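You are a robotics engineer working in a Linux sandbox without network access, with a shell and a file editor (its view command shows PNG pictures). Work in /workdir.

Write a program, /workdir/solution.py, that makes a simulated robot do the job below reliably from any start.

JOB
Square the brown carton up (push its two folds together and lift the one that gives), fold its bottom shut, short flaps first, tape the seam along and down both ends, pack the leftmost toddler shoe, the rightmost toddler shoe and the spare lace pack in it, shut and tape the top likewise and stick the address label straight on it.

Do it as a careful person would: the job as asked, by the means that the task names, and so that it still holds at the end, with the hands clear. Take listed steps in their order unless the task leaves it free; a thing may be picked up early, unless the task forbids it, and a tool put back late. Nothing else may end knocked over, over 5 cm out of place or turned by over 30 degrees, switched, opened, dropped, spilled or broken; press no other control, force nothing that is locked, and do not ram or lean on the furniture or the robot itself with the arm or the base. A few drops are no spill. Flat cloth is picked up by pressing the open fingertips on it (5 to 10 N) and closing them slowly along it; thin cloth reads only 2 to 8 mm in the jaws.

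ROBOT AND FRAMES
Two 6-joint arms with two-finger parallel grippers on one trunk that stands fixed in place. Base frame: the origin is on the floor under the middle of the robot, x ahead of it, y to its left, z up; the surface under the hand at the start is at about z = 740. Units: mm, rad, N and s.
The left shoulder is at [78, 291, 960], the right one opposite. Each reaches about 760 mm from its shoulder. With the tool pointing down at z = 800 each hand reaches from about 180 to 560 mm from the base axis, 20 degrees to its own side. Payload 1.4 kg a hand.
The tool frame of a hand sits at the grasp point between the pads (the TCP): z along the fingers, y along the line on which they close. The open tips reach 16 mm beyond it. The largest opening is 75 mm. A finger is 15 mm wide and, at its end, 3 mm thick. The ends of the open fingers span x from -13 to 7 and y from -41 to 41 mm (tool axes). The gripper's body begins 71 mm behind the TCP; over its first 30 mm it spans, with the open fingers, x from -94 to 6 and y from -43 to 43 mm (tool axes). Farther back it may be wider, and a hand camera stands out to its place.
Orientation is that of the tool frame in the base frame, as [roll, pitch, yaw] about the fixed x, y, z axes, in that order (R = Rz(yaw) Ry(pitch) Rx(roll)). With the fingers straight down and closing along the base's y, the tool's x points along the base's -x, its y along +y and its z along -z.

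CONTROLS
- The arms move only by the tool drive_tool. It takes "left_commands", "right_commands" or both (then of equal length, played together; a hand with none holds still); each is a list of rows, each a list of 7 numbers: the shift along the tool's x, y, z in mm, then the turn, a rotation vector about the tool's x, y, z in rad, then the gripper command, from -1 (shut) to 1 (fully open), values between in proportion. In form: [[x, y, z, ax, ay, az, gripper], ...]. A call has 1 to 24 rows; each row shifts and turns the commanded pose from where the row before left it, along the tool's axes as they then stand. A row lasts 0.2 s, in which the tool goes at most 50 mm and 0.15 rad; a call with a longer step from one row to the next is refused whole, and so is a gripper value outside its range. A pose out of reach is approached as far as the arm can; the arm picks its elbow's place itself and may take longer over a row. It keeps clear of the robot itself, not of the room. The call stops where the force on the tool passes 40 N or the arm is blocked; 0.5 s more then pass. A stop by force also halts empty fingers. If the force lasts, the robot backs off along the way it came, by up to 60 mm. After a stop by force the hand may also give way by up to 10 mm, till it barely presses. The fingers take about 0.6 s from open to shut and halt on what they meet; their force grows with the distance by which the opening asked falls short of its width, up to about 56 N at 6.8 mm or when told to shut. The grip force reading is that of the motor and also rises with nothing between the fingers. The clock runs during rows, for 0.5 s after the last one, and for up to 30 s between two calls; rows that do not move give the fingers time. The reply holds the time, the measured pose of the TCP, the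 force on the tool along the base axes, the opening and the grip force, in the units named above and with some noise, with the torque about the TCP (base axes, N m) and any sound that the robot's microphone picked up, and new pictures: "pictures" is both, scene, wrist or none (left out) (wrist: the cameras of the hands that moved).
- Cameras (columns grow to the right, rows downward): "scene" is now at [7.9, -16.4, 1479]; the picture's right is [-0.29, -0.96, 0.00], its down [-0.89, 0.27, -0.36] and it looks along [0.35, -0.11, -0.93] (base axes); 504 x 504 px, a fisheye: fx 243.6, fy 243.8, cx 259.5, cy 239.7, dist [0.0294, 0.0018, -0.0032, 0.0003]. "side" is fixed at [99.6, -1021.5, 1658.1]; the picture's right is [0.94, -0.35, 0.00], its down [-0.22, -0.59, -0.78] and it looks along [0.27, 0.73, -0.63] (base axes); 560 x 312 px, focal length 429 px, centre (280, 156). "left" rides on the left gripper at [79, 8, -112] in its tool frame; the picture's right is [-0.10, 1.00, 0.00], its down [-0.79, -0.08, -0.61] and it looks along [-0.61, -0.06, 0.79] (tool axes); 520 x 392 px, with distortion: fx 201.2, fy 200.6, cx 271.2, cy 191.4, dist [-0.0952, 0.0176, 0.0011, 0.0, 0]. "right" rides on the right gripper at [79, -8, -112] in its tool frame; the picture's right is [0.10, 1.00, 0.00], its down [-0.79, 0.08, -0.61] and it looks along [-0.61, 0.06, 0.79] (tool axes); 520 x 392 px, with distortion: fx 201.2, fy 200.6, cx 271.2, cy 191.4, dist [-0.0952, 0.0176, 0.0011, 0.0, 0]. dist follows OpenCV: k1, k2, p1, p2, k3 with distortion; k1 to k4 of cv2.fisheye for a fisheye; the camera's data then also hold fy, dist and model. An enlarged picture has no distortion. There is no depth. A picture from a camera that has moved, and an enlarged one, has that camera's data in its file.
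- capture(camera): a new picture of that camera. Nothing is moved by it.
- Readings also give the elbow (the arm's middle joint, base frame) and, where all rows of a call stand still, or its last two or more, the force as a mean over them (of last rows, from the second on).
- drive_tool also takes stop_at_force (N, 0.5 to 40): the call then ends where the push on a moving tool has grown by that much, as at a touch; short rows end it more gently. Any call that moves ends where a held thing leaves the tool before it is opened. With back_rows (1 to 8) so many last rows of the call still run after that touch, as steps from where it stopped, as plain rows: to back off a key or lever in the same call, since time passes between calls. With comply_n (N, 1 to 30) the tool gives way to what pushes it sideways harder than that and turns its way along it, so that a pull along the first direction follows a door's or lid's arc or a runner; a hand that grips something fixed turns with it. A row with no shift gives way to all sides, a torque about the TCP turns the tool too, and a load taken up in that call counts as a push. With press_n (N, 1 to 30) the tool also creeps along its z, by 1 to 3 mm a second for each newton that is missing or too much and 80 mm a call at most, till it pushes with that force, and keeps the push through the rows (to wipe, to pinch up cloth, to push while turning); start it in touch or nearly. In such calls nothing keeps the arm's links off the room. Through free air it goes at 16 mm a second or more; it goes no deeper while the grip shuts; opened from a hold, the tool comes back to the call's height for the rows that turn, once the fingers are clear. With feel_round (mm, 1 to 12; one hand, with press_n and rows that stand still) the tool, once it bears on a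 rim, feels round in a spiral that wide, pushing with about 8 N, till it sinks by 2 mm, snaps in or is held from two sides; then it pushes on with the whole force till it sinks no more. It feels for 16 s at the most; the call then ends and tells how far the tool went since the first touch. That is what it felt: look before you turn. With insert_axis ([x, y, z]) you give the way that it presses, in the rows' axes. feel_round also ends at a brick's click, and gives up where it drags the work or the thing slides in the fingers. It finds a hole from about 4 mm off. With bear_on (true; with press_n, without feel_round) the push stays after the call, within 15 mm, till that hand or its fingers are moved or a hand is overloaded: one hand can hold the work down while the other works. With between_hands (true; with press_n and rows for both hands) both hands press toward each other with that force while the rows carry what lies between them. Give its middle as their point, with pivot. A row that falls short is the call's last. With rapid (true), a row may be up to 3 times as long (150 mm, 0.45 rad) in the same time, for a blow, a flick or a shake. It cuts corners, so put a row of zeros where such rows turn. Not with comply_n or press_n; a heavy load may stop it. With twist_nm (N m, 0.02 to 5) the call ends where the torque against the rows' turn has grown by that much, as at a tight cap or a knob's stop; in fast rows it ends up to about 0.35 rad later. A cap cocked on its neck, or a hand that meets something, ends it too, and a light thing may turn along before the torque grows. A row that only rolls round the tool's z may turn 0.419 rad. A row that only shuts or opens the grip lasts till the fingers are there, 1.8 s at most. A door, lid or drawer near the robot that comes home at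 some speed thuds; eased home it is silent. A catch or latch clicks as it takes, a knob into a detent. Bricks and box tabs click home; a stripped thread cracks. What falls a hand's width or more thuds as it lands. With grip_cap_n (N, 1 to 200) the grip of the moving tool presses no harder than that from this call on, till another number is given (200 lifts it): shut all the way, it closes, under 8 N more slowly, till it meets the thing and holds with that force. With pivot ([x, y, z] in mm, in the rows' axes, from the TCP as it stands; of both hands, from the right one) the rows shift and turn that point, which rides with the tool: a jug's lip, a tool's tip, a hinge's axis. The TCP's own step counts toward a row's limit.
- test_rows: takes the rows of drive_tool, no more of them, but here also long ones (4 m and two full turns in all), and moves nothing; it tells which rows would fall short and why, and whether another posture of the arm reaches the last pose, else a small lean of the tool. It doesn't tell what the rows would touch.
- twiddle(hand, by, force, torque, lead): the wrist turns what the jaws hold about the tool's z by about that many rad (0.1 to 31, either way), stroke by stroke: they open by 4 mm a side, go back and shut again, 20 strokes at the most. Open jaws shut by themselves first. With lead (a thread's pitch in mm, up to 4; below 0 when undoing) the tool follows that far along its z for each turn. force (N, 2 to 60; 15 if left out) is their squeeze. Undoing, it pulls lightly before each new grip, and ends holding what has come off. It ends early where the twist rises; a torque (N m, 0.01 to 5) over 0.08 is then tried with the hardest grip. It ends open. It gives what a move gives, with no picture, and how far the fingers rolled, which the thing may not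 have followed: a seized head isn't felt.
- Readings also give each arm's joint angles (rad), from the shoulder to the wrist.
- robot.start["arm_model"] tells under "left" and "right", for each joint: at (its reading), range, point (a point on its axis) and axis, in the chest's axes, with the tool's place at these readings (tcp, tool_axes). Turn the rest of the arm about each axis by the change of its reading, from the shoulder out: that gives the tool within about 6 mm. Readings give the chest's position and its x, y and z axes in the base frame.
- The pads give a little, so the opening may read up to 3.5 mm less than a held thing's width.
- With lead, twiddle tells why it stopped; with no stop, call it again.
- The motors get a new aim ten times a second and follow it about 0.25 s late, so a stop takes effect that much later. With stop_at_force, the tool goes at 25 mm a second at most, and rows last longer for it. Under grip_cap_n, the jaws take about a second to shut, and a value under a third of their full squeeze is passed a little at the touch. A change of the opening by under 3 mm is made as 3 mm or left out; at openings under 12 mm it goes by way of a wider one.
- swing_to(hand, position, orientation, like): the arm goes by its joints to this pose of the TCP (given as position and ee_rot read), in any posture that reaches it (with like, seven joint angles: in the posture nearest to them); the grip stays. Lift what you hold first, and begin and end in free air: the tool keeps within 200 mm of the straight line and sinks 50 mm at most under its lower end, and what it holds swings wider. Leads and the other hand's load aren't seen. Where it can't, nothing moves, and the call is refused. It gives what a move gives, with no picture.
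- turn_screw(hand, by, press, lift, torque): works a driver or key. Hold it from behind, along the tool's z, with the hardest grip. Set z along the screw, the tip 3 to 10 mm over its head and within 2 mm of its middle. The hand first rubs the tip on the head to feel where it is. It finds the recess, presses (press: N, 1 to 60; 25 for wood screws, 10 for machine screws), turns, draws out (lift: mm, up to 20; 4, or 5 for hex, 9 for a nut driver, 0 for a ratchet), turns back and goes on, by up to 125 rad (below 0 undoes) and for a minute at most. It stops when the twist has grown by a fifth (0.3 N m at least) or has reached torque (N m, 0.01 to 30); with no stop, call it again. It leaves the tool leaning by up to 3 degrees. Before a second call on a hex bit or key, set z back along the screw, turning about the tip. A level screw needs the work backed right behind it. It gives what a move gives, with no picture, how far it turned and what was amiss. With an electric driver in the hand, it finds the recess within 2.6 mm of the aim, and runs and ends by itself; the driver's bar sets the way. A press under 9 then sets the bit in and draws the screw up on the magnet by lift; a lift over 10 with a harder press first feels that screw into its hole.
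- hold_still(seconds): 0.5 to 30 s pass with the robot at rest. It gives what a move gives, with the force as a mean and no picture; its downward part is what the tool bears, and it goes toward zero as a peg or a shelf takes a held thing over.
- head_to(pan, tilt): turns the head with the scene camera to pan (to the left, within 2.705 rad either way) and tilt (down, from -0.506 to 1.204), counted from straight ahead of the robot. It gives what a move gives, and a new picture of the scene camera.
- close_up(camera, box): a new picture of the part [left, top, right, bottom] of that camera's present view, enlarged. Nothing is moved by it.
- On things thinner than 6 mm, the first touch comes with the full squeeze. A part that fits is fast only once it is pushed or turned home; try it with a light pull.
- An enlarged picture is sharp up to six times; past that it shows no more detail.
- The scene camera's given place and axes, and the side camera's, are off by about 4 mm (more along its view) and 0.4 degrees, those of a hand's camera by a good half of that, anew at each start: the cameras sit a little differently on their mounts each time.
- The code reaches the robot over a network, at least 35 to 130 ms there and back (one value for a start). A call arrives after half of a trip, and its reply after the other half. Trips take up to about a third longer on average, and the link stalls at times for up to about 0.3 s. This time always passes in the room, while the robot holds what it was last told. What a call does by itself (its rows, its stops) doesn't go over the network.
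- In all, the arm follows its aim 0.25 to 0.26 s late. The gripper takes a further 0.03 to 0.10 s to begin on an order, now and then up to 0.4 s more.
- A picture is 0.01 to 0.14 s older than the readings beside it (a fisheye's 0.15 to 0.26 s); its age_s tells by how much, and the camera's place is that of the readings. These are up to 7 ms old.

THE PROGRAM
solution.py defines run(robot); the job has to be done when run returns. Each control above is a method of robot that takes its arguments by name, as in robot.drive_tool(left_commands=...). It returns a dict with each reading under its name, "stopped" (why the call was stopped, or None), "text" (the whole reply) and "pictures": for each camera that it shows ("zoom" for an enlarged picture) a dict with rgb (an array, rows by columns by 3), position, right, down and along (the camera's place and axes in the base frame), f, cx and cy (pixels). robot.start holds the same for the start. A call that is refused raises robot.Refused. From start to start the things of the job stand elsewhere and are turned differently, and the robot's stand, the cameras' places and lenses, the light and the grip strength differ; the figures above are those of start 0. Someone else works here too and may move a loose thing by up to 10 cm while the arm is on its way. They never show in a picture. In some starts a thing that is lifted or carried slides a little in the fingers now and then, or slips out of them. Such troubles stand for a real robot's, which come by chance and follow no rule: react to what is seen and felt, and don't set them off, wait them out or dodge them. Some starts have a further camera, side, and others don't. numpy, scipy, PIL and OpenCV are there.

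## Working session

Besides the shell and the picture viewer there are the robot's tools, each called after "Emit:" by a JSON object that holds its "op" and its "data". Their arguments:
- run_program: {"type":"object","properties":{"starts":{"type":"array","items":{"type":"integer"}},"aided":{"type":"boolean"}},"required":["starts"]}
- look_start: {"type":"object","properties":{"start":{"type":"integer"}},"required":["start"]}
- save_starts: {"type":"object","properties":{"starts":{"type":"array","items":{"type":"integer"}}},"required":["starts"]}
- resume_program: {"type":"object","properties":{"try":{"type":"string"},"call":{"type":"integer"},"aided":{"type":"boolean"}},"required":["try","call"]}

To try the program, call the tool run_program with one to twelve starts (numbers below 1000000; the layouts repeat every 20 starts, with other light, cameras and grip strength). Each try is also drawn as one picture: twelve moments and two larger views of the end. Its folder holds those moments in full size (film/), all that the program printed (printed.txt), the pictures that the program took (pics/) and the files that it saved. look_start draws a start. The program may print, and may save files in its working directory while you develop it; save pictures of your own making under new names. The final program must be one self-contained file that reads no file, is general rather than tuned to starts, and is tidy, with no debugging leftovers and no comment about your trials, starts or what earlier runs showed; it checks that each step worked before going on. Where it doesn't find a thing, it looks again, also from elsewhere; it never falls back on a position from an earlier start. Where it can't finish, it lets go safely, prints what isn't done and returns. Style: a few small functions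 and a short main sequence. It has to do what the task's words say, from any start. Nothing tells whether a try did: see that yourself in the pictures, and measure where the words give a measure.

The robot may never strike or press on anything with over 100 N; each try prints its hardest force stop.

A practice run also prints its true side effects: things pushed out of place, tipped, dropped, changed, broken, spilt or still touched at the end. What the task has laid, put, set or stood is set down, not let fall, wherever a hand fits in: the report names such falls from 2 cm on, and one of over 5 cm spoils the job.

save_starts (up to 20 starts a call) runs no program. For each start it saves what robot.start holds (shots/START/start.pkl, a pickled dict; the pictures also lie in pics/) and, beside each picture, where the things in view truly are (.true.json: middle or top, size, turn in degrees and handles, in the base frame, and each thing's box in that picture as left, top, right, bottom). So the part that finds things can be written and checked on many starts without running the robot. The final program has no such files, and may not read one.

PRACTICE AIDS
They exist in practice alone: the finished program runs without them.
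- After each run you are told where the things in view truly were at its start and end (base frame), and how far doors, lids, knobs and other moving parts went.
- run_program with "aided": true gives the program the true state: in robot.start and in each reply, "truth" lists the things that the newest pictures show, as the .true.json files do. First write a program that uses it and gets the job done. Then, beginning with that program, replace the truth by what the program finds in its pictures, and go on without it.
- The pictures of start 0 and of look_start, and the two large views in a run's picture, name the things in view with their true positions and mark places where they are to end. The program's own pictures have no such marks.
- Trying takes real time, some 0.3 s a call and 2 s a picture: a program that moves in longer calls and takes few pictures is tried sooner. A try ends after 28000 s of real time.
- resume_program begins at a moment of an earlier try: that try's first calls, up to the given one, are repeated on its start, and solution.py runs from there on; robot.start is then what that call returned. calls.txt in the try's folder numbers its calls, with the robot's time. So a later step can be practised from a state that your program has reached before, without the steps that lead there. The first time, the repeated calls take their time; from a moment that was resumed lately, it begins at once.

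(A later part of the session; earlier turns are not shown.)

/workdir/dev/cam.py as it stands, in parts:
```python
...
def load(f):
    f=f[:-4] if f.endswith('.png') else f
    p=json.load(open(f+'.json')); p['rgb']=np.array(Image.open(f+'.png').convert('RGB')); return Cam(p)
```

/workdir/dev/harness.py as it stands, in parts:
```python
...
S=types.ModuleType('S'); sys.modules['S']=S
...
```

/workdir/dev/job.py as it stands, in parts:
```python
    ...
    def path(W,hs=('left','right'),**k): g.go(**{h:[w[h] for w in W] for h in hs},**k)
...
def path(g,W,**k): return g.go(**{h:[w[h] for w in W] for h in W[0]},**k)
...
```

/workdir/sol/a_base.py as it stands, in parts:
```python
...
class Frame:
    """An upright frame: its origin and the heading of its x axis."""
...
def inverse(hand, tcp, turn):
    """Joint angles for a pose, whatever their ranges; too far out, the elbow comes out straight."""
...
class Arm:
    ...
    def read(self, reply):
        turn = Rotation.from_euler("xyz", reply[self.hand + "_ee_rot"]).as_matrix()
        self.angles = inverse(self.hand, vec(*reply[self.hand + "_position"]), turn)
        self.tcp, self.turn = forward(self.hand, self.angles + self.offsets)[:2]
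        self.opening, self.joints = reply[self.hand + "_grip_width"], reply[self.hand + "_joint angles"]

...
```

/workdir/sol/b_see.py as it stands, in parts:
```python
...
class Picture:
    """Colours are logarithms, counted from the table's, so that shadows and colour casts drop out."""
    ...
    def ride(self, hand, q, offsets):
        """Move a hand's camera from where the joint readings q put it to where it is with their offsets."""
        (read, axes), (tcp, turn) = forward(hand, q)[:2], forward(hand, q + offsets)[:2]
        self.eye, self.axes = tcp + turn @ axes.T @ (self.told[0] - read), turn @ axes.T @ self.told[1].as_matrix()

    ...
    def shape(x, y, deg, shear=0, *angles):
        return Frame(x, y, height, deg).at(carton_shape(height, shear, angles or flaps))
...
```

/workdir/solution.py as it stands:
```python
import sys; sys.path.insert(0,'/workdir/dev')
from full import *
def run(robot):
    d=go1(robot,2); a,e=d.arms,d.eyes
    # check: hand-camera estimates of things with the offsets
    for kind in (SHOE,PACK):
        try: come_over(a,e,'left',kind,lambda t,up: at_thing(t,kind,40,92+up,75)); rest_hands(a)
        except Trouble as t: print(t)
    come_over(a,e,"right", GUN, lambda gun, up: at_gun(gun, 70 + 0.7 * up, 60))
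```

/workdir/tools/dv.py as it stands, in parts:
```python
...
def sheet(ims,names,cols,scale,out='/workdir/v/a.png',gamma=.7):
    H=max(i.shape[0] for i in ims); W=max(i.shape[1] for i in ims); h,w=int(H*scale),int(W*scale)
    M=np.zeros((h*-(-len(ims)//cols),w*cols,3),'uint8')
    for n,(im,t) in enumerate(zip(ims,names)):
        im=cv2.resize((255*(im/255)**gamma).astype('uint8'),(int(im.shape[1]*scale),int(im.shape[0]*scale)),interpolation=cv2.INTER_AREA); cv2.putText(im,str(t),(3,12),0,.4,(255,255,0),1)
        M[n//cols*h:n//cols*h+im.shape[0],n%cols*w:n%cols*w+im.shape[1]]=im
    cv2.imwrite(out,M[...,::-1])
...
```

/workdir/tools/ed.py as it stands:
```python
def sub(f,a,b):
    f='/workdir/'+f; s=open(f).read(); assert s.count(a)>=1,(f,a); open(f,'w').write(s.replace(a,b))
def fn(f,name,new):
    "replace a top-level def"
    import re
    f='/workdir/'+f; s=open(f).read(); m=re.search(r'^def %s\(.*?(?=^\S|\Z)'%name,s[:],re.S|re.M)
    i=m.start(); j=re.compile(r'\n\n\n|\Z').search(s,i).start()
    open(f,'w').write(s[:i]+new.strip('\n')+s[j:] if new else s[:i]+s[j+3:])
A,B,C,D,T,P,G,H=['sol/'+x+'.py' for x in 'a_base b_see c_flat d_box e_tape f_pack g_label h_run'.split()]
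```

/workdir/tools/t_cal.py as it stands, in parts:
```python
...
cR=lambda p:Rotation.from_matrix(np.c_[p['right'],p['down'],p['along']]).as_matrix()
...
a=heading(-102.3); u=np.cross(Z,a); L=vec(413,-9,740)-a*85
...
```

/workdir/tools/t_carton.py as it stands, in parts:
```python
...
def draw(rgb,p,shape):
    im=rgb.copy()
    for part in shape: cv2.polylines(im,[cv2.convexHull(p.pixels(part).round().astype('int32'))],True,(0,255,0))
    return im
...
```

Emit:
{"op": "run_program", "data": {"starts": [3,21,30,26], "aided": true}}

```text
start 3: the program crashed; ended at 8 s after 9 calls; force stops 0; side effects: none; picture: runs/089_start3/film.png
truly, at the start (base frame, mm): brown carton middle [405.0, -44.0, 742.0], turned -102.0 degrees; toddler shoe middle [570.0, 231.0, 771.0], turned -128.0 degrees; brown carton inside top [362.0, -34.0, 828.0], turned -102.0 degrees; toddler shoe middle [501.0, 129.0, 771.0], turned -113.0 degrees; spare lace pack middle [434.0, 261.0, 754.0], turned -31.0 degrees; address label middle [673.0, 30.0, 815.0], turned -102.0 degrees; brown carton front bottom flap middle [313.0, -24.0, 742.0], turned to 0.0 degrees (shut 90.0, open 0.0); brown carton left bottom flap middle [325.0, 10.0, 749.0], turned to 0.0 degrees (shut 90.0, open 0.0); brown carton back bottom flap middle [278.0, -190.0, 752.0], turned to 0.0 degrees (shut 90.0, open 0.0); brown carton right bottom flap middle [274.0, -225.0, 745.0], turned to -0.0 degrees (shut 90.0, open 0.0); brown carton left wall middle [413.0, -9.0, 749.0], turned to 2.0 degrees (shut 90.0, open 0.0); brown carton back wall middle [370.0, -210.0, 752.0], turned to 178.0 degrees (shut 90.0, open 0.0); brown carton right wall middle [362.0, -244.0, 745.0], turned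 to 2.0 degrees (shut 90.0, open 0.0); brown carton left top flap middle [500.0, -28.0, 749.0], turned to 0.0 degrees (shut 90.0, open 0.0); brown carton front top flap middle [497.0, -63.0, 742.0], turned to 0.0 degrees (shut 90.0, open 0.0); brown carton back top flap middle [461.0, -229.0, 752.0], turned to 0.0 degrees (shut 90.0, open 0.0)
truly, at the end (base frame, mm): brown carton middle [405.0, -44.0, 742.0], turned -102.0 degrees; toddler shoe middle [570.0, 231.0, 771.0], turned -128.0 degrees; brown carton inside top [362.0, -34.0, 828.0], turned -102.0 degrees; toddler shoe middle [501.0, 129.0, 771.0], turned -113.0 degrees; spare lace pack middle [434.0, 261.0, 754.0], turned -31.0 degrees; address label middle [673.0, 30.0, 815.0], turned -102.0 degrees; red tape gun middle [242.0, -484.0, 769.0], turned 49.0 degrees; shoe wipe middle [165.0, -674.0, 747.0], its own corners [[159.0, -665.0, 749.0], [160.0, -677.0, 744.0], [172.0, -684.0, 746.0], [173.0, -676.0, 741.0]], 49% lying open; yellow tub middle [263.0, -806.0, 767.0], turned -32.0 degrees; brown carton left bottom flap middle [325.0, 10.0, 749.0], turned to 0.0 degrees (shut 90.0, open 0.0); unlaced sneaker middle [68.0, -845.0, 800.0], turned 148.0 degrees; brown carton right bottom flap middle [274.0, -225.0, 745.0], turned to -0.0 degrees (shut 90.0, open 0.0); brown carton right wall middle [362.0, -244.0, 745.0], turned to 2.0 degrees (shut 90.0, open 0.0); brown carton back bottom flap middle [278.0, -190.0, 752.0], turned to 0.0 degrees (shut 90.0, open 0.0)
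truly, parts that move: brown carton front bottom flap turns from 90 (shut) to 0 (open) degrees: 0 at the start, 0 to 0 on the way, 0 at the end; brown carton left bottom flap turns from 90 (shut) to 0 (open) degrees: 0 at the start, 0 to 0 on the way, 0 at the end; brown carton back bottom flap turns from 90 (shut) to 0 (open) degrees: 0 at the start, 0 to 0 on the way, 0 at the end; brown carton right bottom flap turns from 90 (shut) to 0 (open) degrees: -0 at the start, -0 to -0 on the way, -0 at the end; brown carton left wall turns from 90 (shut) to 0 (open) degrees: 2 at the start, 2 to 2 on the way, 2 at the end; brown carton back wall turns from 90 (shut) to 0 (open) degrees: 178 at the start, 178 to 178 on the way, 178 at the end; brown carton right wall turns from 90 (shut) to 0 (open) degrees: 2 at the start, 2 to 2 on the way, 2 at the end; brown carton left top flap turns from 90 (shut) to 0 (open) degrees: 0 at the start, 0 to 0 on the way, 0 at the end
== 0look_round: call 8 t6
Traceback (most recent call last):
  File "solution.py", line 4, in run
    d=go1(robot,2); a,e=d.arms,d.eyes
  File "/workdir/dev/full.py", line 71, in go1
    try: STEPS[i][1](d.arms,d.eyes,*STEPS[i][2:]) if tries==1 else attempt(d.arms,d.eyes,*STEPS[i][1:])
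         ~~~~~~~~~~~^^^^^^^^^^^^^^^^^^^^^^^^^^^^^
  File "/workdir/sol/c_flat.py", line 58, in calibrate
    for x, y, side in VIEWS[hand]:
                      ^^^^^
NameError: name 'VIEWS' is not defined

start 21: the program crashed; ended at 8 s after 9 calls; force stops 0; side effects: none; picture: runs/089_start21/film.png
truly, at the start (base frame, mm): toddler shoe middle [593.0, 121.0, 771.0], turned -120.0 degrees; brown carton inside top [451.0, -115.0, 828.0], turned -148.0 degrees; toddler shoe middle [548.0, 36.0, 771.0], turned -142.0 degrees; spare lace pack middle [519.0, 246.0, 754.0], turned -28.0 degrees; address label middle [738.0, 28.0, 815.0], turned -142.0 degrees; brown carton back bottom flap middle [281.0, -163.0, 752.0], turned to 0.0 degrees (shut 90.0, open 0.0); brown carton right bottom flap middle [253.0, -185.0, 745.0], turned to -0.0 degrees (shut 90.0, open 0.0); brown carton back wall middle [331.0, -243.0, 752.0], turned to 178.0 degrees (shut 90.0, open 0.0); brown carton front bottom flap middle [425.0, -73.0, 742.0], turned to 0.0 degrees (shut 90.0, open 0.0); brown carton back top flap middle [381.0, -323.0, 752.0], turned to 0.0 degrees (shut 90.0, open 0.0); brown carton left bottom flap middle [457.0, -58.0, 749.0], turned to 0.0 degrees (shut 90.0, open 0.0); brown carton left wall middle [505.0, -134.0, 749.0], turned to 2.0 degrees (shut 90.0, open 0.0); brown carton front top flap middle [525.0, -233.0, 742.0], turned to 0.0 degrees (shut 90.0, open 0.0); brown carton left top flap middle [552.0, -211.0, 749.0], turned to 0.0 degrees (shut 90.0, open 0.0)
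truly, at the end (base frame, mm): toddler shoe middle [593.0, 121.0, 771.0], turned -120.0 degrees; brown carton inside top [451.0, -115.0, 828.0], turned -148.0 degrees; toddler shoe middle [548.0, 36.0, 771.0], turned -142.0 degrees; spare lace pack middle [519.0, 246.0, 754.0], turned -28.0 degrees; address label middle [738.0, 28.0, 815.0], turned -142.0 degrees; red tape gun middle [324.0, -558.0, 769.0], turned 39.0 degrees; shoe wipe middle [149.0, -724.0, 747.0], its own corners [[143.0, -716.0, 749.0], [143.0, -727.0, 744.0], [155.0, -735.0, 746.0], [156.0, -727.0, 741.0]], 49% lying open; brown carton right top flap middle [349.0, -338.0, 745.0], turned to -0.0 degrees (shut 90.0, open 0.0); brown carton back top flap middle [381.0, -323.0, 752.0], turned to 0.0 degrees (shut 90.0, open 0.0); brown carton right wall middle [301.0, -262.0, 745.0], turned to 2.0 degrees (shut 90.0, open 0.0); brown carton back wall middle [331.0, -243.0, 752.0], turned to 178.0 degrees (shut 90.0, open 0.0); brown carton right bottom flap middle [253.0, -185.0, 745.0], turned to -0.0 degrees (shut 90.0, open 0.0)
truly, parts that move: brown carton back bottom flap turns from 90 (shut) to 0 (open) degrees: 0 at the start, 0 to 0 on the way, 0 at the end; brown carton right bottom flap turns from 90 (shut) to 0 (open) degrees: -0 at the start, -0 to -0 on the way, -0 at the end; brown carton back wall turns from 90 (shut) to 0 (open) degrees: 178 at the start, 178 to 178 on the way, 178 at the end; brown carton front bottom flap turns from 90 (shut) to 0 (open) degrees: 0 at the start, 0 to 0 on the way, 0 at the end; brown carton back top flap turns from 90 (shut) to 0 (open) degrees: 0 at the start, 0 to 0 on the way, 0 at the end; brown carton left bottom flap turns from 90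 (shut) to 0 (open) degrees: 0 at the start, 0 to 0 on the way, 0 at the end; brown carton left wall turns from 90 (shut) to 0 (open) degrees: 2 at the start, 2 to 2 on the way, 2 at the end; brown carton front top flap turns from 90 (shut) to 0 (open) degrees: 0 at the start, 0 to 0 on the way, 0 at the end
== 0look_round: call 8 t6
Traceback (most recent call last):
  File "solution.py", line 4, in run
    d=go1(robot,2); a,e=d.arms,d.eyes
  File "/workdir/dev/full.py", line 71, in go1
    try: STEPS[i][1](d.arms,d.eyes,*STEPS[i][2:]) if tries==1 else attempt(d.arms,d.eyes,*STEPS[i][1:])
         ~~~~~~~~~~~^^^^^^^^^^^^^^^^^^^^^^^^^^^^^
  File "/workdir/sol/c_flat.py", line 58, in calibrate
    for x, y, side in VIEWS[hand]:
                      ^^^^^
NameError: name 'VIEWS' is not defined

start 30: the program crashed; ended at 7 s after 9 calls; force stops 0; side effects: none; picture: runs/089_start30/film.png
truly, at the start (base frame, mm): brown carton middle [375.0, -5.0, 742.0], turned -102.0 degrees; toddler shoe middle [574.0, 270.0, 771.0], turned -112.0 degrees; brown carton inside top [331.0, 4.0, 828.0], turned -102.0 degrees; toddler shoe middle [498.0, 157.0, 771.0], turned -126.0 degrees; spare lace pack middle [444.0, 300.0, 754.0], turned -126.0 degrees; address label middle [642.0, 90.0, 815.0], turned -144.0 degrees; brown carton front bottom flap middle [283.0, 14.0, 742.0], turned to 0.0 degrees (shut 90.0, open 0.0); brown carton left bottom flap middle [294.0, 48.0, 749.0], turned to 0.0 degrees (shut 90.0, open 0.0); brown carton back bottom flap middle [247.0, -152.0, 752.0], turned to 0.0 degrees (shut 90.0, open 0.0); brown carton left wall middle [382.0, 29.0, 749.0], turned to 2.0 degrees (shut 90.0, open 0.0); brown carton back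 wall middle [339.0, -171.0, 752.0], turned to 178.0 degrees (shut 90.0, open 0.0); brown carton right bottom flap middle [243.0, -187.0, 745.0], turned to -0.0 degrees (shut 90.0, open 0.0); brown carton right wall middle [331.0, -206.0, 745.0], turned to 2.0 degrees (shut 90.0, open 0.0); brown carton front top flap middle [466.0, -25.0, 742.0], turned to 0.0 degrees (shut 90.0, open 0.0); brown carton left top flap middle [470.0, 10.0, 749.0], turned to 0.0 degrees (shut 90.0, open 0.0); brown carton back top flap middle [431.0, -191.0, 752.0], turned to 0.0 degrees (shut 90.0, open 0.0)
truly, at the end (base frame, mm): brown carton middle [375.0, -5.0, 742.0], turned -102.0 degrees; toddler shoe middle [574.0, 270.0, 771.0], turned -112.0 degrees; brown carton inside top [331.0, 4.0, 828.0], turned -102.0 degrees; toddler shoe middle [498.0, 157.0, 771.0], turned -126.0 degrees; spare lace pack middle [444.0, 300.0, 754.0], turned -126.0 degrees; address label middle [642.0, 90.0, 815.0], turned -144.0 degrees; shoe wipe middle [118.0, -632.0, 747.0], its own corners [[113.0, -623.0, 749.0], [113.0, -635.0, 744.0], [125.0, -642.0, 746.0], [126.0, -634.0, 741.0]], 49% lying open; red tape gun middle [353.0, -396.0, 769.0], turned 38.0 degrees; yellow tub middle [214.0, -766.0, 767.0], turned -33.0 degrees; brown carton left bottom flap middle [294.0, 48.0, 749.0], turned to 0.0 degrees (shut 90.0, open 0.0); unlaced sneaker middle [18.0, -801.0, 800.0], turned 147.0 degrees; brown carton front bottom flap middle [283.0, 14.0, 742.0], turned to 0.0 degrees (shut 90.0, open 0.0); brown carton left wall middle [382.0, 29.0, 749.0], turned to 2.0 degrees (shut 90.0, open 0.0); brown carton right bottom flap middle [243.0, -187.0, 745.0], turned to -0.0 degrees (shut 90.0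, open 0.0)
truly, parts that move: brown carton front bottom flap turns from 90 (shut) to 0 (open) degrees: 0 at the start, 0 to 0 on the way, 0 at the end; brown carton left bottom flap turns from 90 (shut) to 0 (open) degrees: 0 at the start, 0 to 0 on the way, 0 at the end; brown carton back bottom flap turns from 90 (shut) to 0 (open) degrees: 0 at the start, 0 to 0 on the way, 0 at the end; brown carton left wall turns from 90 (shut) to 0 (open) degrees: 2 at the start, 2 to 2 on the way, 2 at the end; brown carton back wall turns from 90 (shut) to 0 (open) degrees: 178 at the start, 178 to 178 on the way, 178 at the end; brown carton right bottom flap turns from 90 (shut) to 0 (open) degrees: -0 at the start, -0 to -0 on the way, -0 at the end; brown carton right wall turns from 90 (shut) to 0 (open) degrees: 2 at the start, 2 to 2 on the way, 2 at the end; brown carton front top flap turns from 90 (shut) to 0 (open) degrees: 0 at the start, 0 to 0 on the way, 0 at the end
== 0look_round: call 8 t6
Traceback (most recent call last):
  File "solution.py", line 4, in run
    d=go1(robot,2); a,e=d.arms,d.eyes
  File "/workdir/dev/full.py", line 71, in go1
    try: STEPS[i][1](d.arms,d.eyes,*STEPS[i][2:]) if tries==1 else attempt(d.arms,d.eyes,*STEPS[i][1:])
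         ~~~~~~~~~~~^^^^^^^^^^^^^^^^^^^^^^^^^^^^^
  File "/workdir/sol/c_flat.py", line 58, in calibrate
    for x, y, side in VIEWS[hand]:
                      ^^^^^
NameError: name 'VIEWS' is not defined

start 26: the program crashed; ended at 10 s after 12 calls; force stops 0; side effects: none; picture: runs/089_start26/film.png
truly, at the start (base frame, mm): toddler shoe middle [585.0, 53.0, 771.0], turned -135.0 degrees; brown carton inside top [288.0, -121.0, 828.0], turned -107.0 degrees; toddler shoe middle [472.0, 11.0, 771.0], turned -118.0 degrees; spare lace pack middle [477.0, 171.0, 754.0], turned 84.0 degrees; address label middle [614.0, -145.0, 815.0], turned -96.0 degrees; brown carton front bottom flap middle [241.0, -107.0, 742.0], turned to 0.0 degrees (shut 90.0, open 0.0); brown carton left wall middle [341.0, -100.0, 749.0], turned to 2.0 degrees (shut 90.0, open 0.0); brown carton left bottom flap middle [255.0, -74.0, 749.0], turned to 0.0 degrees (shut 90.0, open 0.0); brown carton back wall middle [282.0, -297.0, 752.0], turned to 178.0 degrees (shut 90.0, open 0.0); brown carton back bottom flap middle [192.0, -270.0, 752.0], turned to 0.0 degrees (shut 90.0, open 0.0); brown carton front top flap middle [421.0, -161.0, 742.0], turned to 0.0 degrees (shut 90.0, open 0.0); brown carton left top flap middle [427.0, -126.0, 749.0], turned to 0.0 degrees (shut 90.0, open 0.0); brown carton back top flap middle [372.0, -324.0, 752.0], turned to 0.0 degrees (shut 90.0, open 0.0); label feeder middle [640.0, -147.0, 777.0], turned -96.0 degrees
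truly, at the end (base frame, mm): brown carton middle [331.0, -134.0, 742.0], turned -107.0 degrees; toddler shoe middle [585.0, 53.0, 771.0], turned -135.0 degrees; brown carton inside top [288.0, -121.0, 828.0], turned -107.0 degrees; toddler shoe middle [472.0, 11.0, 771.0], turned -118.0 degrees; spare lace pack middle [477.0, 171.0, 754.0], turned 84.0 degrees; address label middle [614.0, -145.0, 815.0], turned -96.0 degrees; red tape gun middle [155.0, -615.0, 769.0], turned 50.0 degrees; brown carton right wall middle [272.0, -330.0, 745.0], turned to 2.0 degrees (shut 90.0, open 0.0); shoe wipe middle [24.0, -749.0, 747.0], its own corners [[20.0, -740.0, 749.0], [19.0, -752.0, 744.0], [29.0, -761.0, 746.0], [31.0, -752.0, 741.0]], 49% lying open; brown carton back bottom flap middle [192.0, -270.0, 752.0], turned to 0.0 degrees (shut 90.0, open 0.0); brown carton back wall middle [282.0, -297.0, 752.0], turned to 178.0 degrees (shut 90.0, open 0.0); brown carton right top flap middle [358.0, -356.0, 745.0], turned to -0.0 degrees (shut 90.0, open 0.0); brown carton back top flap middle [372.0, -324.0, 752.0], turned to 0.0 degrees (shut 90.0, open 0.0)
truly, parts that move: brown carton front bottom flap turns from 90 (shut) to 0 (open) degrees: 0 at the start, 0 to 0 on the way, 0 at the end; brown carton left wall turns from 90 (shut) to 0 (open) degrees: 2 at the start, 2 to 2 on the way, 2 at the end; brown carton left bottom flap turns from 90 (shut) to 0 (open) degrees: 0 at the start, 0 to 0 on the way, 0 at the end; brown carton back wall turns from 90 (shut) to 0 (open) degrees: 178 at the start, 178 to 178 on the way, 178 at the end; brown carton back bottom flap turns from 90 (shut) to 0 (open) degrees: 0 at the start, 0 to 0 on the way, 0 at the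 end; brown carton front top flap turns from 90 (shut) to 0 (open) degrees: 0 at the start, 0 to 0 on the way, 0 at the end; brown carton left top flap turns from 90 (shut) to 0 (open) degrees: 0 at the start, 0 to 0 on the way, 0 at the end; brown carton back top flap turns from 90 (shut) to 0 (open) degrees: 0 at the start, 0 to 0 on the way, 0 at the end
   z tape gun err [-77.   2.  36.]  q0.35/0.00
   z tape gun err [-77.   2.  36.]  q0.35/0.00
   r tape gun err [29. 18. -3.] 
== 0look_round: call 11 t9
Traceback (most recent call last):
  File "solution.py", line 4, in run
    d=go1(robot,2); a,e=d.arms,d.eyes
  File "/workdir/dev/full.py", line 71, in go1
    try: STEPS[i][1](d.arms,d.eyes,*STEPS[i][2:]) if tries==1 else attempt(d.arms,d.eyes,*STEPS[i][1:])
         ~~~~~~~~~~~^^^^^^^^^^^^^^^^^^^^^^^^^^^^^
  File "/workdir/sol/c_flat.py", line 58, in calibrate
    for x, y, side in VIEWS[hand]:
                      ^^^^^
NameError: name 'VIEWS' is not defined
```

```bash
cd /workdir; cat > tools/lint.py <<'E'
import sys; sys.path.insert(0,'/workdir/dev')
from full import *
import dis,builtins,types,full
def walk(c,ns):
    for i in dis.get_instructions(c):
        if i.opname=='LOAD_GLOBAL' and i.argval not in ns and not hasattr(builtins,i.argval): print('UNDEFINED',i.argval,'in',c.co_name)
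    for k in c.co_consts:
        if isinstance(k,types.CodeType): walk(k,ns)
for f in sorted(glob.glob('/workdir/sol/*.py')): walk(compile(open(f).read(),f,'exec'),S.__dict__)
ns={}; c=compile(open('/workdir/solution.py').read(),'s','exec'); exec(c,ns); walk(c,ns); print('lint done')
E
cat > tools/e <<'E'
#!/bin/bash
cd /workdir; (echo "from ed import *"; cat) > /tmp/e.py; PYTHONPATH=tools:$PYTHONPATH python3 /tmp/e.py && python3 tools/lint.py
E
chmod +x tools/e; tools/e <<'E'
sub(C,'''

def at_rest(''','''
VIEWS = {"left": [(330, 50, 90), (240, -150, 0), (420, -50, 30), (330, 150, 150), (240, 50, -120)],      # a camera's x, y and roll
         "right": [(240, -50, 0), (240, -250, -30), (330, -150, 150), (420, -350, 60), (330, -250, 150)]}


def at_rest(''')
sub(C,"need\n\nVIEWS","need\nVIEWS")
E
```

```text
lint done
```

Emit:
{"op": "run_program", "data": {"starts": [3], "aided": true}}

```text
start 3: the program ran to its end; ended at 81 s after 49 calls; force stops 0; side effects: none; picture: runs/090_start3/film.png
truly, at the start (base frame, mm): brown carton middle [405.0, -44.0, 742.0], turned -102.0 degrees; toddler shoe middle [570.0, 231.0, 771.0], turned -128.0 degrees; brown carton inside top [362.0, -34.0, 828.0], turned -102.0 degrees; toddler shoe middle [501.0, 129.0, 771.0], turned -113.0 degrees; spare lace pack middle [434.0, 261.0, 754.0], turned -31.0 degrees; address label middle [673.0, 30.0, 815.0], turned -102.0 degrees; brown carton front bottom flap middle [313.0, -24.0, 742.0], turned to 0.0 degrees (shut 90.0, open 0.0); brown carton left bottom flap middle [325.0, 10.0, 749.0], turned to 0.0 degrees (shut 90.0, open 0.0); brown carton back bottom flap middle [278.0, -190.0, 752.0], turned to 0.0 degrees (shut 90.0, open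 0.0); brown carton right bottom flap middle [274.0, -225.0, 745.0], turned to -0.0 degrees (shut 90.0, open 0.0); brown carton left wall middle [413.0, -9.0, 749.0], turned to 2.0 degrees (shut 90.0, open 0.0); brown carton back wall middle [370.0, -210.0, 752.0], turned to 178.0 degrees (shut 90.0, open 0.0); brown carton right wall middle [362.0, -244.0, 745.0], turned to 2.0 degrees (shut 90.0, open 0.0); brown carton left top flap middle [500.0, -28.0, 749.0], turned to 0.0 degrees (shut 90.0, open 0.0); brown carton front top flap middle [497.0, -63.0, 742.0], turned to 0.0 degrees (shut 90.0, open 0.0); brown carton back top flap middle [461.0, -229.0, 752.0], turned to 0.0 degrees (shut 90.0, open 0.0)
truly, at the end (base frame, mm): brown carton middle [405.0, -44.0, 742.0], turned -102.0 degrees; toddler shoe middle [570.0, 231.0, 771.0], turned -128.0 degrees; brown carton inside top [362.0, -34.0, 828.0], turned -102.0 degrees; toddler shoe middle [501.0, 129.0, 771.0], turned -113.0 degrees; spare lace pack middle [434.0, 261.0, 754.0], turned -31.0 degrees; address label middle [673.0, 30.0, 815.0], turned -102.0 degrees; red tape gun middle [242.0, -484.0, 769.0], turned 49.0 degrees; shoe wipe middle [165.0, -674.0, 747.0], its own corners [[159.0, -665.0, 749.0], [160.0, -677.0, 744.0], [172.0, -684.0, 746.0], [173.0, -676.0, 741.0]], 49% lying open; yellow tub middle [263.0, -806.0, 767.0], turned -32.0 degrees; brown carton right bottom flap middle [274.0, -225.0, 745.0], turned to -0.0 degrees (shut 90.0, open 0.0); brown carton right wall middle [362.0, -244.0, 745.0], turned to 2.0 degrees (shut 90.0, open 0.0); unlaced sneaker middle [68.0, -845.0, 800.0], turned 148.0 degrees; brown carton back bottom flap middle [278.0, -190.0, 752.0], turned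 to 0.0 degrees (shut 90.0, open 0.0); brown carton back wall middle [370.0, -210.0, 752.0], turned to 178.0 degrees (shut 90.0, open 0.0); brown carton back top flap middle [461.0, -229.0, 752.0], turned to 0.0 degrees (shut 90.0, open 0.0); brown carton left bottom flap middle [325.0, 10.0, 749.0], turned to 0.0 degrees (shut 90.0, open 0.0)
truly, parts that move: brown carton front bottom flap turns from 90 (shut) to 0 (open) degrees: 0 at the start, 0 to 0 on the way, 0 at the end; brown carton left bottom flap turns from 90 (shut) to 0 (open) degrees: 0 at the start, 0 to 0 on the way, 0 at the end; brown carton back bottom flap turns from 90 (shut) to 0 (open) degrees: 0 at the start, 0 to 0 on the way, 0 at the end; brown carton right bottom flap turns from 90 (shut) to 0 (open) degrees: -0 at the start, -0 to -0 on the way, -0 at the end; brown carton left wall turns from 90 (shut) to 0 (open) degrees: 2 at the start, 2 to 2 on the way, 2 at the end; brown carton back wall turns from 90 (shut) to 0 (open) degrees: 178 at the start, 178 to 178 on the way, 178 at the end; brown carton right wall turns from 90 (shut) to 0 (open) degrees: 2 at the start, 2 to 2 on the way, 2 at the end; brown carton left top flap turns from 90 (shut) to 0 (open) degrees: 0 at the start, 0 to 0 on the way, 0 at the end
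== 0look_round: call 8 t6
   left [ 0.6  0.2  0.3 -1.1  3.1 -0.9] 0.77
== 1calibrate: call 21 t27
   right [-0.2 -1.2  0.1  0.2  1.5  3. ] 0.79
== 2calibrate: call 36 t55
   l shoe err [-19.   9.   1.] 
   l shoe err [-2. 19.  1.]  q0.83/0.64
   l lace pack err [-8.  8. -3.] 
   r tape gun err [-3. -2. -1.]
```

```bash
cd /workdir; cat tools/dv.py; cat tools/t_cal.py | head -40; ls runs/090_start3/*.pkl | tr '\n' ' '; python3 tools/dv.py 3 0.9 '090_start3/d_0[34]*shoe*' '090_start3/d_04*lace*'
```

```text
# dv.py cols scale globs...  -> v/a.png of data pickles
import sys,glob,pickle,cv2,numpy as np
def sheet(ims,names,cols,scale,out='/workdir/v/a.png',gamma=.7):
    H=max(i.shape[0] for i in ims); W=max(i.shape[1] for i in ims); h,w=int(H*scale),int(W*scale)
    M=np.zeros((h*-(-len(ims)//cols),w*cols,3),'uint8')
    for n,(im,t) in enumerate(zip(ims,names)):
        im=cv2.resize((255*(im/255)**gamma).astype('uint8'),(int(im.shape[1]*scale),int(im.shape[0]*scale)),interpolation=cv2.INTER_AREA); cv2.putText(im,str(t),(3,12),0,.4,(255,255,0),1)
        M[n//cols*h:n//cols*h+im.shape[0],n%cols*w:n%cols*w+im.shape[1]]=im
    cv2.imwrite(out,M[...,::-1])
if __name__=='__main__':
    fs=[f for g in sys.argv[3:] for f in sorted(glob.glob('/workdir/runs/'+g))]
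    sheet([pickle.load(open(f,'rb'))['pic']['rgb'] for f in fs],[f[14:-4].replace('start','').replace('d_','') for f in fs],int(sys.argv[1]),float(sys.argv[2]))
import sys; sys.path[:0]=['/workdir/dev','/workdir/tools']
from t_carton import *
from cam import Cam
from scipy.ndimage import map_coordinates,gaussian_filter
st=pickle.load(open('/workdir/looks/3.pkl','rb'))['start']; M={}
cR=lambda p:Rotation.from_matrix(np.c_[p['right'],p['down'],p['along']]).as_matrix()
for h in SIDE:
    a=Arm(h,st); p=st['pictures'][h]; M[h]=((p['position']-a.tcp)@a.turn,a.turn.T@cR(p))
a=heading(-102.3); u=np.cross(Z,a); L=vec(413,-9,740)-a*85
segs=[((0,-137,8),(0,137,8)),((410,-137,10),(410,137,10)),((0,-132.6,9),(167,-132.6,12)),((0,132.6,9),(167,132.6,12)),((173,-137,14),(410,-137,10)),((173,137,14),(410,137,10))]
B=np.c_[a,u,Z]; P=L+np.array([vec(*p)+(vec(*q)-p)*t for p,q in segs for t in np.linspace(.04,.96,25)])@B.T; D=np.array([unit(vec(*q)-p) for p,q in segs for t in range(25)])@B.T; cen=L+a*205; FL=Frame(*cen,-102.3)
def pose(d,h):
    p=Picture(d); p.balance(p.table_colour(cen+patch(-250,350,-350,350)[None])); p.hidden=p.light<-70
    turn=cR(d)@M[h][1].T; tcp=d['position']-turn@M[h][0]
    inv=lambda x,Q:tcp+Rotation.from_rotvec(np.radians(x[3:])).inv().apply(Q-tcp-x[:3])
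    x,m=p.fit(like_carton,lambda *x:[inv(np.r_[0,0,0,x],FL.at(FLAT.shape[0]))],np.zeros(3),vec(4,4,4)); x=np.r_[0,0,0,x]
    c=Cam(d); proj=lambda x,Q:c.project(inv(x,Q)); I=gaussian_filter(d['rgb'].astype(float),(.7,.7,0)); W=I[...,0]-I[...,2]*np.exp(np.median(p.logs[...,0]-p.logs[...,2]-p.warm)/100)
    hid=cv2.dilate(p.hidden.astype('uint8'),np.ones((7,7)))
    for w in(12,8,5,3,3):
        uv=proj(x,P); t=proj(x,P+D)-uv; n=np.c_[t[:,1],-t[:,0]]; n/=np.linalg.norm(n,axis=1)[:,None]; n*=np.sign(((uv-proj(x,cen))*n).sum(1))[:,None]
        s=np.arange(-w,w+.01,.25); Q=uv[:,None]+n[:,None]*s[:,None]; f=lambda o:map_coordinates(W,[(Q+n[:,None]*o)[...,1]-.5,(Q+n[:,None]*o)[...,0]-.5],order=1,cval=np.nan)
        G=np.nan_to_num(f(-1)-f(1)); j=G.argmax(1); tg=Q[np.arange(len(P)),j]; ok=(G.max(1)>8)&(map_coordinates(hid,[tg[:,1],tg[:,0]],order=0,cval=1)==0)
        r=least_squares(lambda x:np.r_[((proj(x,P)-tg)*n).sum(1)[ok],x[:3]/40,x[3:]/20],x,loss='cauchy',f_scale=max(.5,w/6)); x=r.x
    sd=np.sqrt(np.diag(np.linalg.inv(r.jac.T@r.jac)))
    return dict(h=h,q=inverse(h,tcp,turn),tcp=tcp,turn=turn,x=x,sd=sd,H=r.jac.T@r.jac,n=(abs(r.fun[:-6])<1).sum(),N=ok.sum()),draw(d['rgb'],p,[inv(x,FL.at(FLAT.shape[0]))])
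if __name__=='__main__':
  for run in sys.argv[1:]:
    R=[pose(loadpic(f),h) for f in sorted(glob.glob('/workdir/runs/'+run+'/pics/*.png')) for h in SIDE if h in f]
    pickle.dump([r[0] for r in R],open('/workdir/dev/cal_'+run+'.pkl','wb'))
  for r,_ in R[:32]: print(r['h'][0],(r['q']*57.3).round().astype(int),r['x'][:3].round().astype(int),r['x'][3:].round(1),r['n'],'%.1f'%r['sd'][3:].max())
  sheet([r[1] for r in R[2:50:4]],range(99),4,.55)
runs/090_start3/ck_0look_round.pkl runs/090_start3/ck_1calibrate.pkl runs/090_start3/ck_2calibrate.pkl runs/090_start3/d_004_shoe.pkl runs/090_start3/d_005_lacepack.pkl runs/090_start3/d_006_label.pkl runs/090_start3/d_007_tapegun.pkl runs/090_start3/d_009_flatcarton.pkl runs/090_start3/d_021_flatcarton.pkl runs/090_start3/d_022_flatcarton.pkl runs/090_start3/d_036_flatcarton.pkl runs/090_start3/d_039_shoe.pkl runs/090_start3/d_044_lacepack.pkl runs/090_start3/d_049_tapegun.pkl 
```

View /workdir/v/a.png

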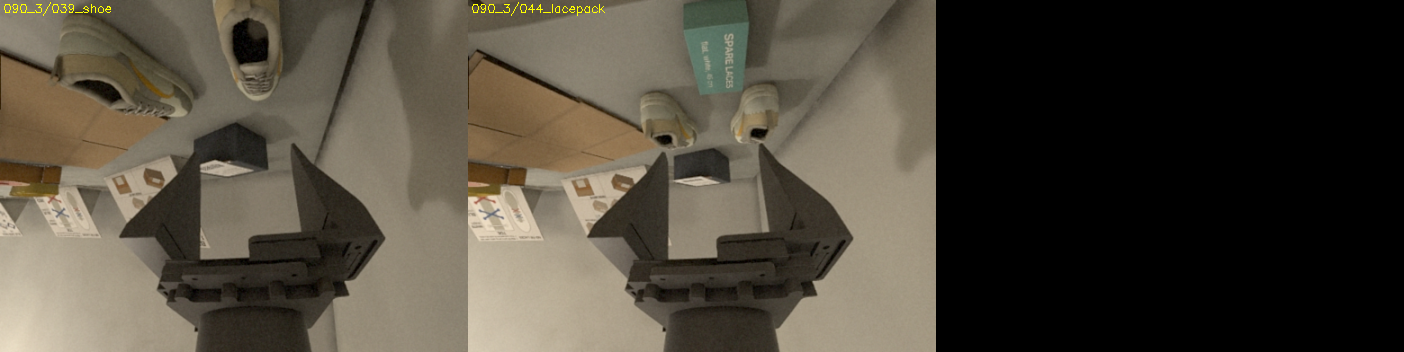

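```bash
cd /workdir; cat > /tmp/t.py <<'E'
import sys; sys.path[:0]=['/workdir/dev','/workdir/tools']
from t_cal import *
ims=[]
for f in('039_shoe','044_lacepack'):
    d=pickle.load(open('/workdir/runs/090_start3/d_%s.pkl'%f,'rb')); D=d['pic']; turn=cR(D)@M['left'][1].T; q=inverse('left',D['position']-turn@M['left'][0],turn); print(q*57.3)
    for o in([0]*6,[.6,.2,.3,-1.1,3.1,-.9],[1.1,1.3,-1.4,0,3.5,-.7]):
        p=Picture(D); p.ride('left',q,np.radians(o))
        ims+=[draw(D['rgb'],p,[FL.at(FLAT.shape[0]),Frame(434,261,740,-31).at(PACK.shape[0]),Frame(570,231,740,-38).at(SHOE.shape[0]),Frame(501,129,740,-23).at(SHOE.shape[0]),Frame(673,30,740,-12).at(LABEL.shape[0])])[:230,:400]]
print([t for t in d['truth'] if 'lace' in t['name']])
sheet(ims,range(9),3,1.1)
E
python3 /tmp/t.py
```

```text
[  2.4  36.3  88.9  23.1  61.6 -33.5]
[  0.1  10.3 130.2   4.7  66.9 -24.6]
[{'name': 'spare lace pack', 'centre': [434.0, 261.0, 754.0], 'size': [75.0, 45.0, 28.0], 'yaw': -31.0, 'tilt': 0, 'foot_top_z': [740.0, 768.0]}, {'name': 'unlaced sneaker', 'centre': [68.0, -845.0, 800.0], 'size': [105.0, 275.0, 121.0], 'yaw': 148.0, 'tilt': 0, 'foot_top_z': [740.0, 861.0]}]
```

View /workdir/v/a.png

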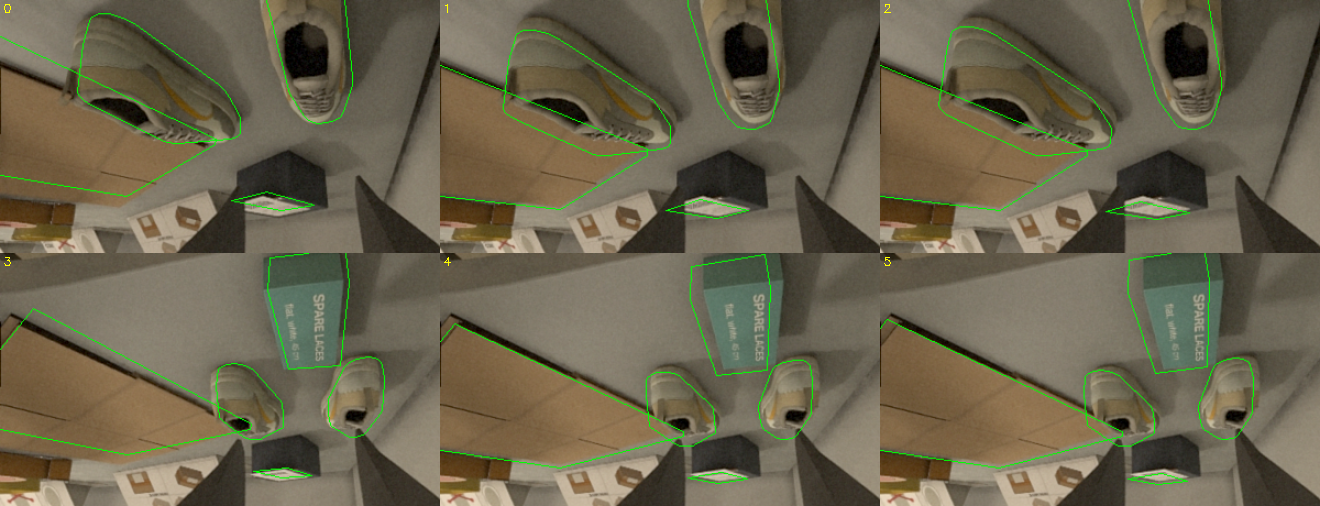

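```bash
cd /workdir; cat tools/t_cal2.py; cat > /tmp/t.py <<'E'
import sys; sys.path[:0]=['/workdir/dev','/workdir/tools']
from t_cal import *
d=pickle.load(open('/workdir/runs/090_start3/d_044_lacepack.pkl','rb')); D=d['pic']; print({k:v for k,v in D.items() if k!='rgb'})
im=cv2.resize((255*(D['rgb'][:230,:400]/255)**.6).astype('uint8'),None,fx=3,fy=3,interpolation=cv2.INTER_CUBIC)
cv2.imwrite('/workdir/v/a.png',im[...,::-1])
E
python3 /tmp/t.py; python3 tools/t_cal2.py 088_start3 | head -30
```

```text
import sys; sys.path[:0]=['/workdir/dev','/workdir/tools']
from harness import *
def cols(r):
    tcp,turn,P,A=forward(r['h'],r['q']); J=np.r_[np.cross(A,tcp-P).T/57.3,A.T]
    ms=[(1.0,(P[1]+P[2])/2,1),(.6,P[2],1),(.6,(P[2]+P[3])/2,2),(.45,P[3],2),(.4,P[4],3),(.35,P[4]+turn[:,2]*40,4),(.6,tcp+turn@vec(-35,0,-85),5)]
    tau=np.array([sum(A[i]@np.cross(c-P[i],-Z*m*9.8)/1000 for m,c,j in ms if j>=i) for i in range(6)])
    T=np.zeros((6,6)); T[:3,:3]=turn; T[3:,3:]=turn
    Bs=np.eye(6); Bs[:3,3:]=np.cross(np.eye(3),tcp-P[0]).T/57.3
    return dict(off=J,sag=(J*tau)[:,1:5],back=(J*np.tanh(tau/.05))[:,1:],scale=J*(r['q']-vec(.5,0,1.6,.5,1.57,0)),tool=T,base=Bs,xyz=Bs[:,:3])
for run in sys.argv[1:]:
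  for h in SIDE:
    R=[r for r in pickle.load(open('/workdir/dev/cal_'+run+'.pkl','rb')) if r['h']==h and r['n']>55]; C=[cols(r) for r in R]
    W=[np.linalg.cholesky(np.linalg.inv(np.linalg.inv(r['H'])*2+np.diag(vec(1.5,1.5,1.5,.2,.2,.2)**2))).T for r in R]; print(run,h,len(R))
    for m in((),('off',),('off','xyz'),('off','sag'),('off','back'),('off','scale'),('off','tool'),('off','base'),('off','sag','back')):
        y=np.concatenate([w@r['x'] for w,r in zip(W,R)])
        if not m: print('  none %.2f'%y.std()); continue
        A=np.concatenate([w@np.hstack([c[k] for k in m]) for w,c in zip(W,C)]); f=least_squares(lambda x:np.r_[A@x-y,x/5],np.zeros(A.shape[1]),loss='soft_l1'); print('  ','+'.join(m),'%.2f'%(A@f.x-y).std(),f.x)
{'position': array([323.8, 331.9, 886.3]), 'right': array([0.6, 0.8, 0. ]), 'down': array([ 0.2, -0.1,  1. ]), 'along': array([ 0.8, -0.6, -0.2]), 'f': 201.2, 'cx': 271.2, 'cy': 191.4, 'fy': 200.6, 'dist': array([-0.1,  0. ,  0. ,  0. ,  0. ]), 'model': 'radial', 'age_s': 0.13}
088_start3 left 30
  none 5.10
   off 1.29 [ 1.1  1.3 -1.4  0.   3.5 -0.7]
   off+xyz 1.23 [ 1.4  1.1 -0.9 -0.2  3.5 -0.5  4.4  0.7  1.5]
   off+sag 1.24 [ 1.2  1.  -1.3 -0.2  3.6 -0.6  0.  -0.   0.5 -0.1]
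   off+back 1.23 [ 1.1  0.7 -0.7 -0.2  3.5 -0.6  0.6 -0.7  0.3 -0.   0.3]
   off+scale 1.20 [ 1.2  1.5 -1.6  0.3  3.5 -0.6 -0.4 -0.4 -0.5 -0.6 -0.1 -0.1]
   off+tool 1.19 [ 1.   0.7 -1.1  0.2  3.4 -0.1 -2.4 -0.5  2.7 -0.1 -0.   0.6]
   off+base 1.16 [ 0.7  1.2 -1.  -0.1  3.3 -0.1  3.8  0.6 -0.3  0.2 -0.6 -0.7]
   off+sag+back 1.20 [ 1.2  0.6 -0.6 -0.3  3.6 -0.6  0.  -0.   0.4 -0.8  0.6 -0.6  0.2  0.2  0.3]
088_start3 right 23
  none 4.69
   off 1.25 [-0.1  0.2 -0.9  0.5  1.3  3.4]
   off+xyz 1.21 [ 0.   0.5 -0.2 -0.4  1.3  3.5 -0.4 -1.1  4.6]
   off+sag 1.22 [-0.  -0.4  0.3  0.4  1.3  3.4  0.1 -0.2  0.5 -0. ]
   off+back 1.23 [-0.1 -0.  -0.5  0.6  1.3  3.4  0.2 -0.5  0.1  0.  -0.1]
   off+scale 1.20 [-0.1  0.3 -1.1  0.9  1.3  3.4 -0.2  0.4  0.1 -0.2 -0.1  0. ]
   off+tool 1.21 [-0.   0.4 -0.7  0.3  1.3  1.1 -0.  -1.2 -1.5 -0.4 -0.   2.2]
   off+base 1.19 [-0.   0.8 -0.4 -0.3  1.5  3.3 -0.9 -1.6  2.8  0.5 -0.1 -0. ]
   off+sag+back 1.21 [-0.  -0.4  0.1  0.4  1.3  3.5  0.1 -0.2  0.4 -0.2  0.1  0.1  0.1  0.1 -0.2]
```

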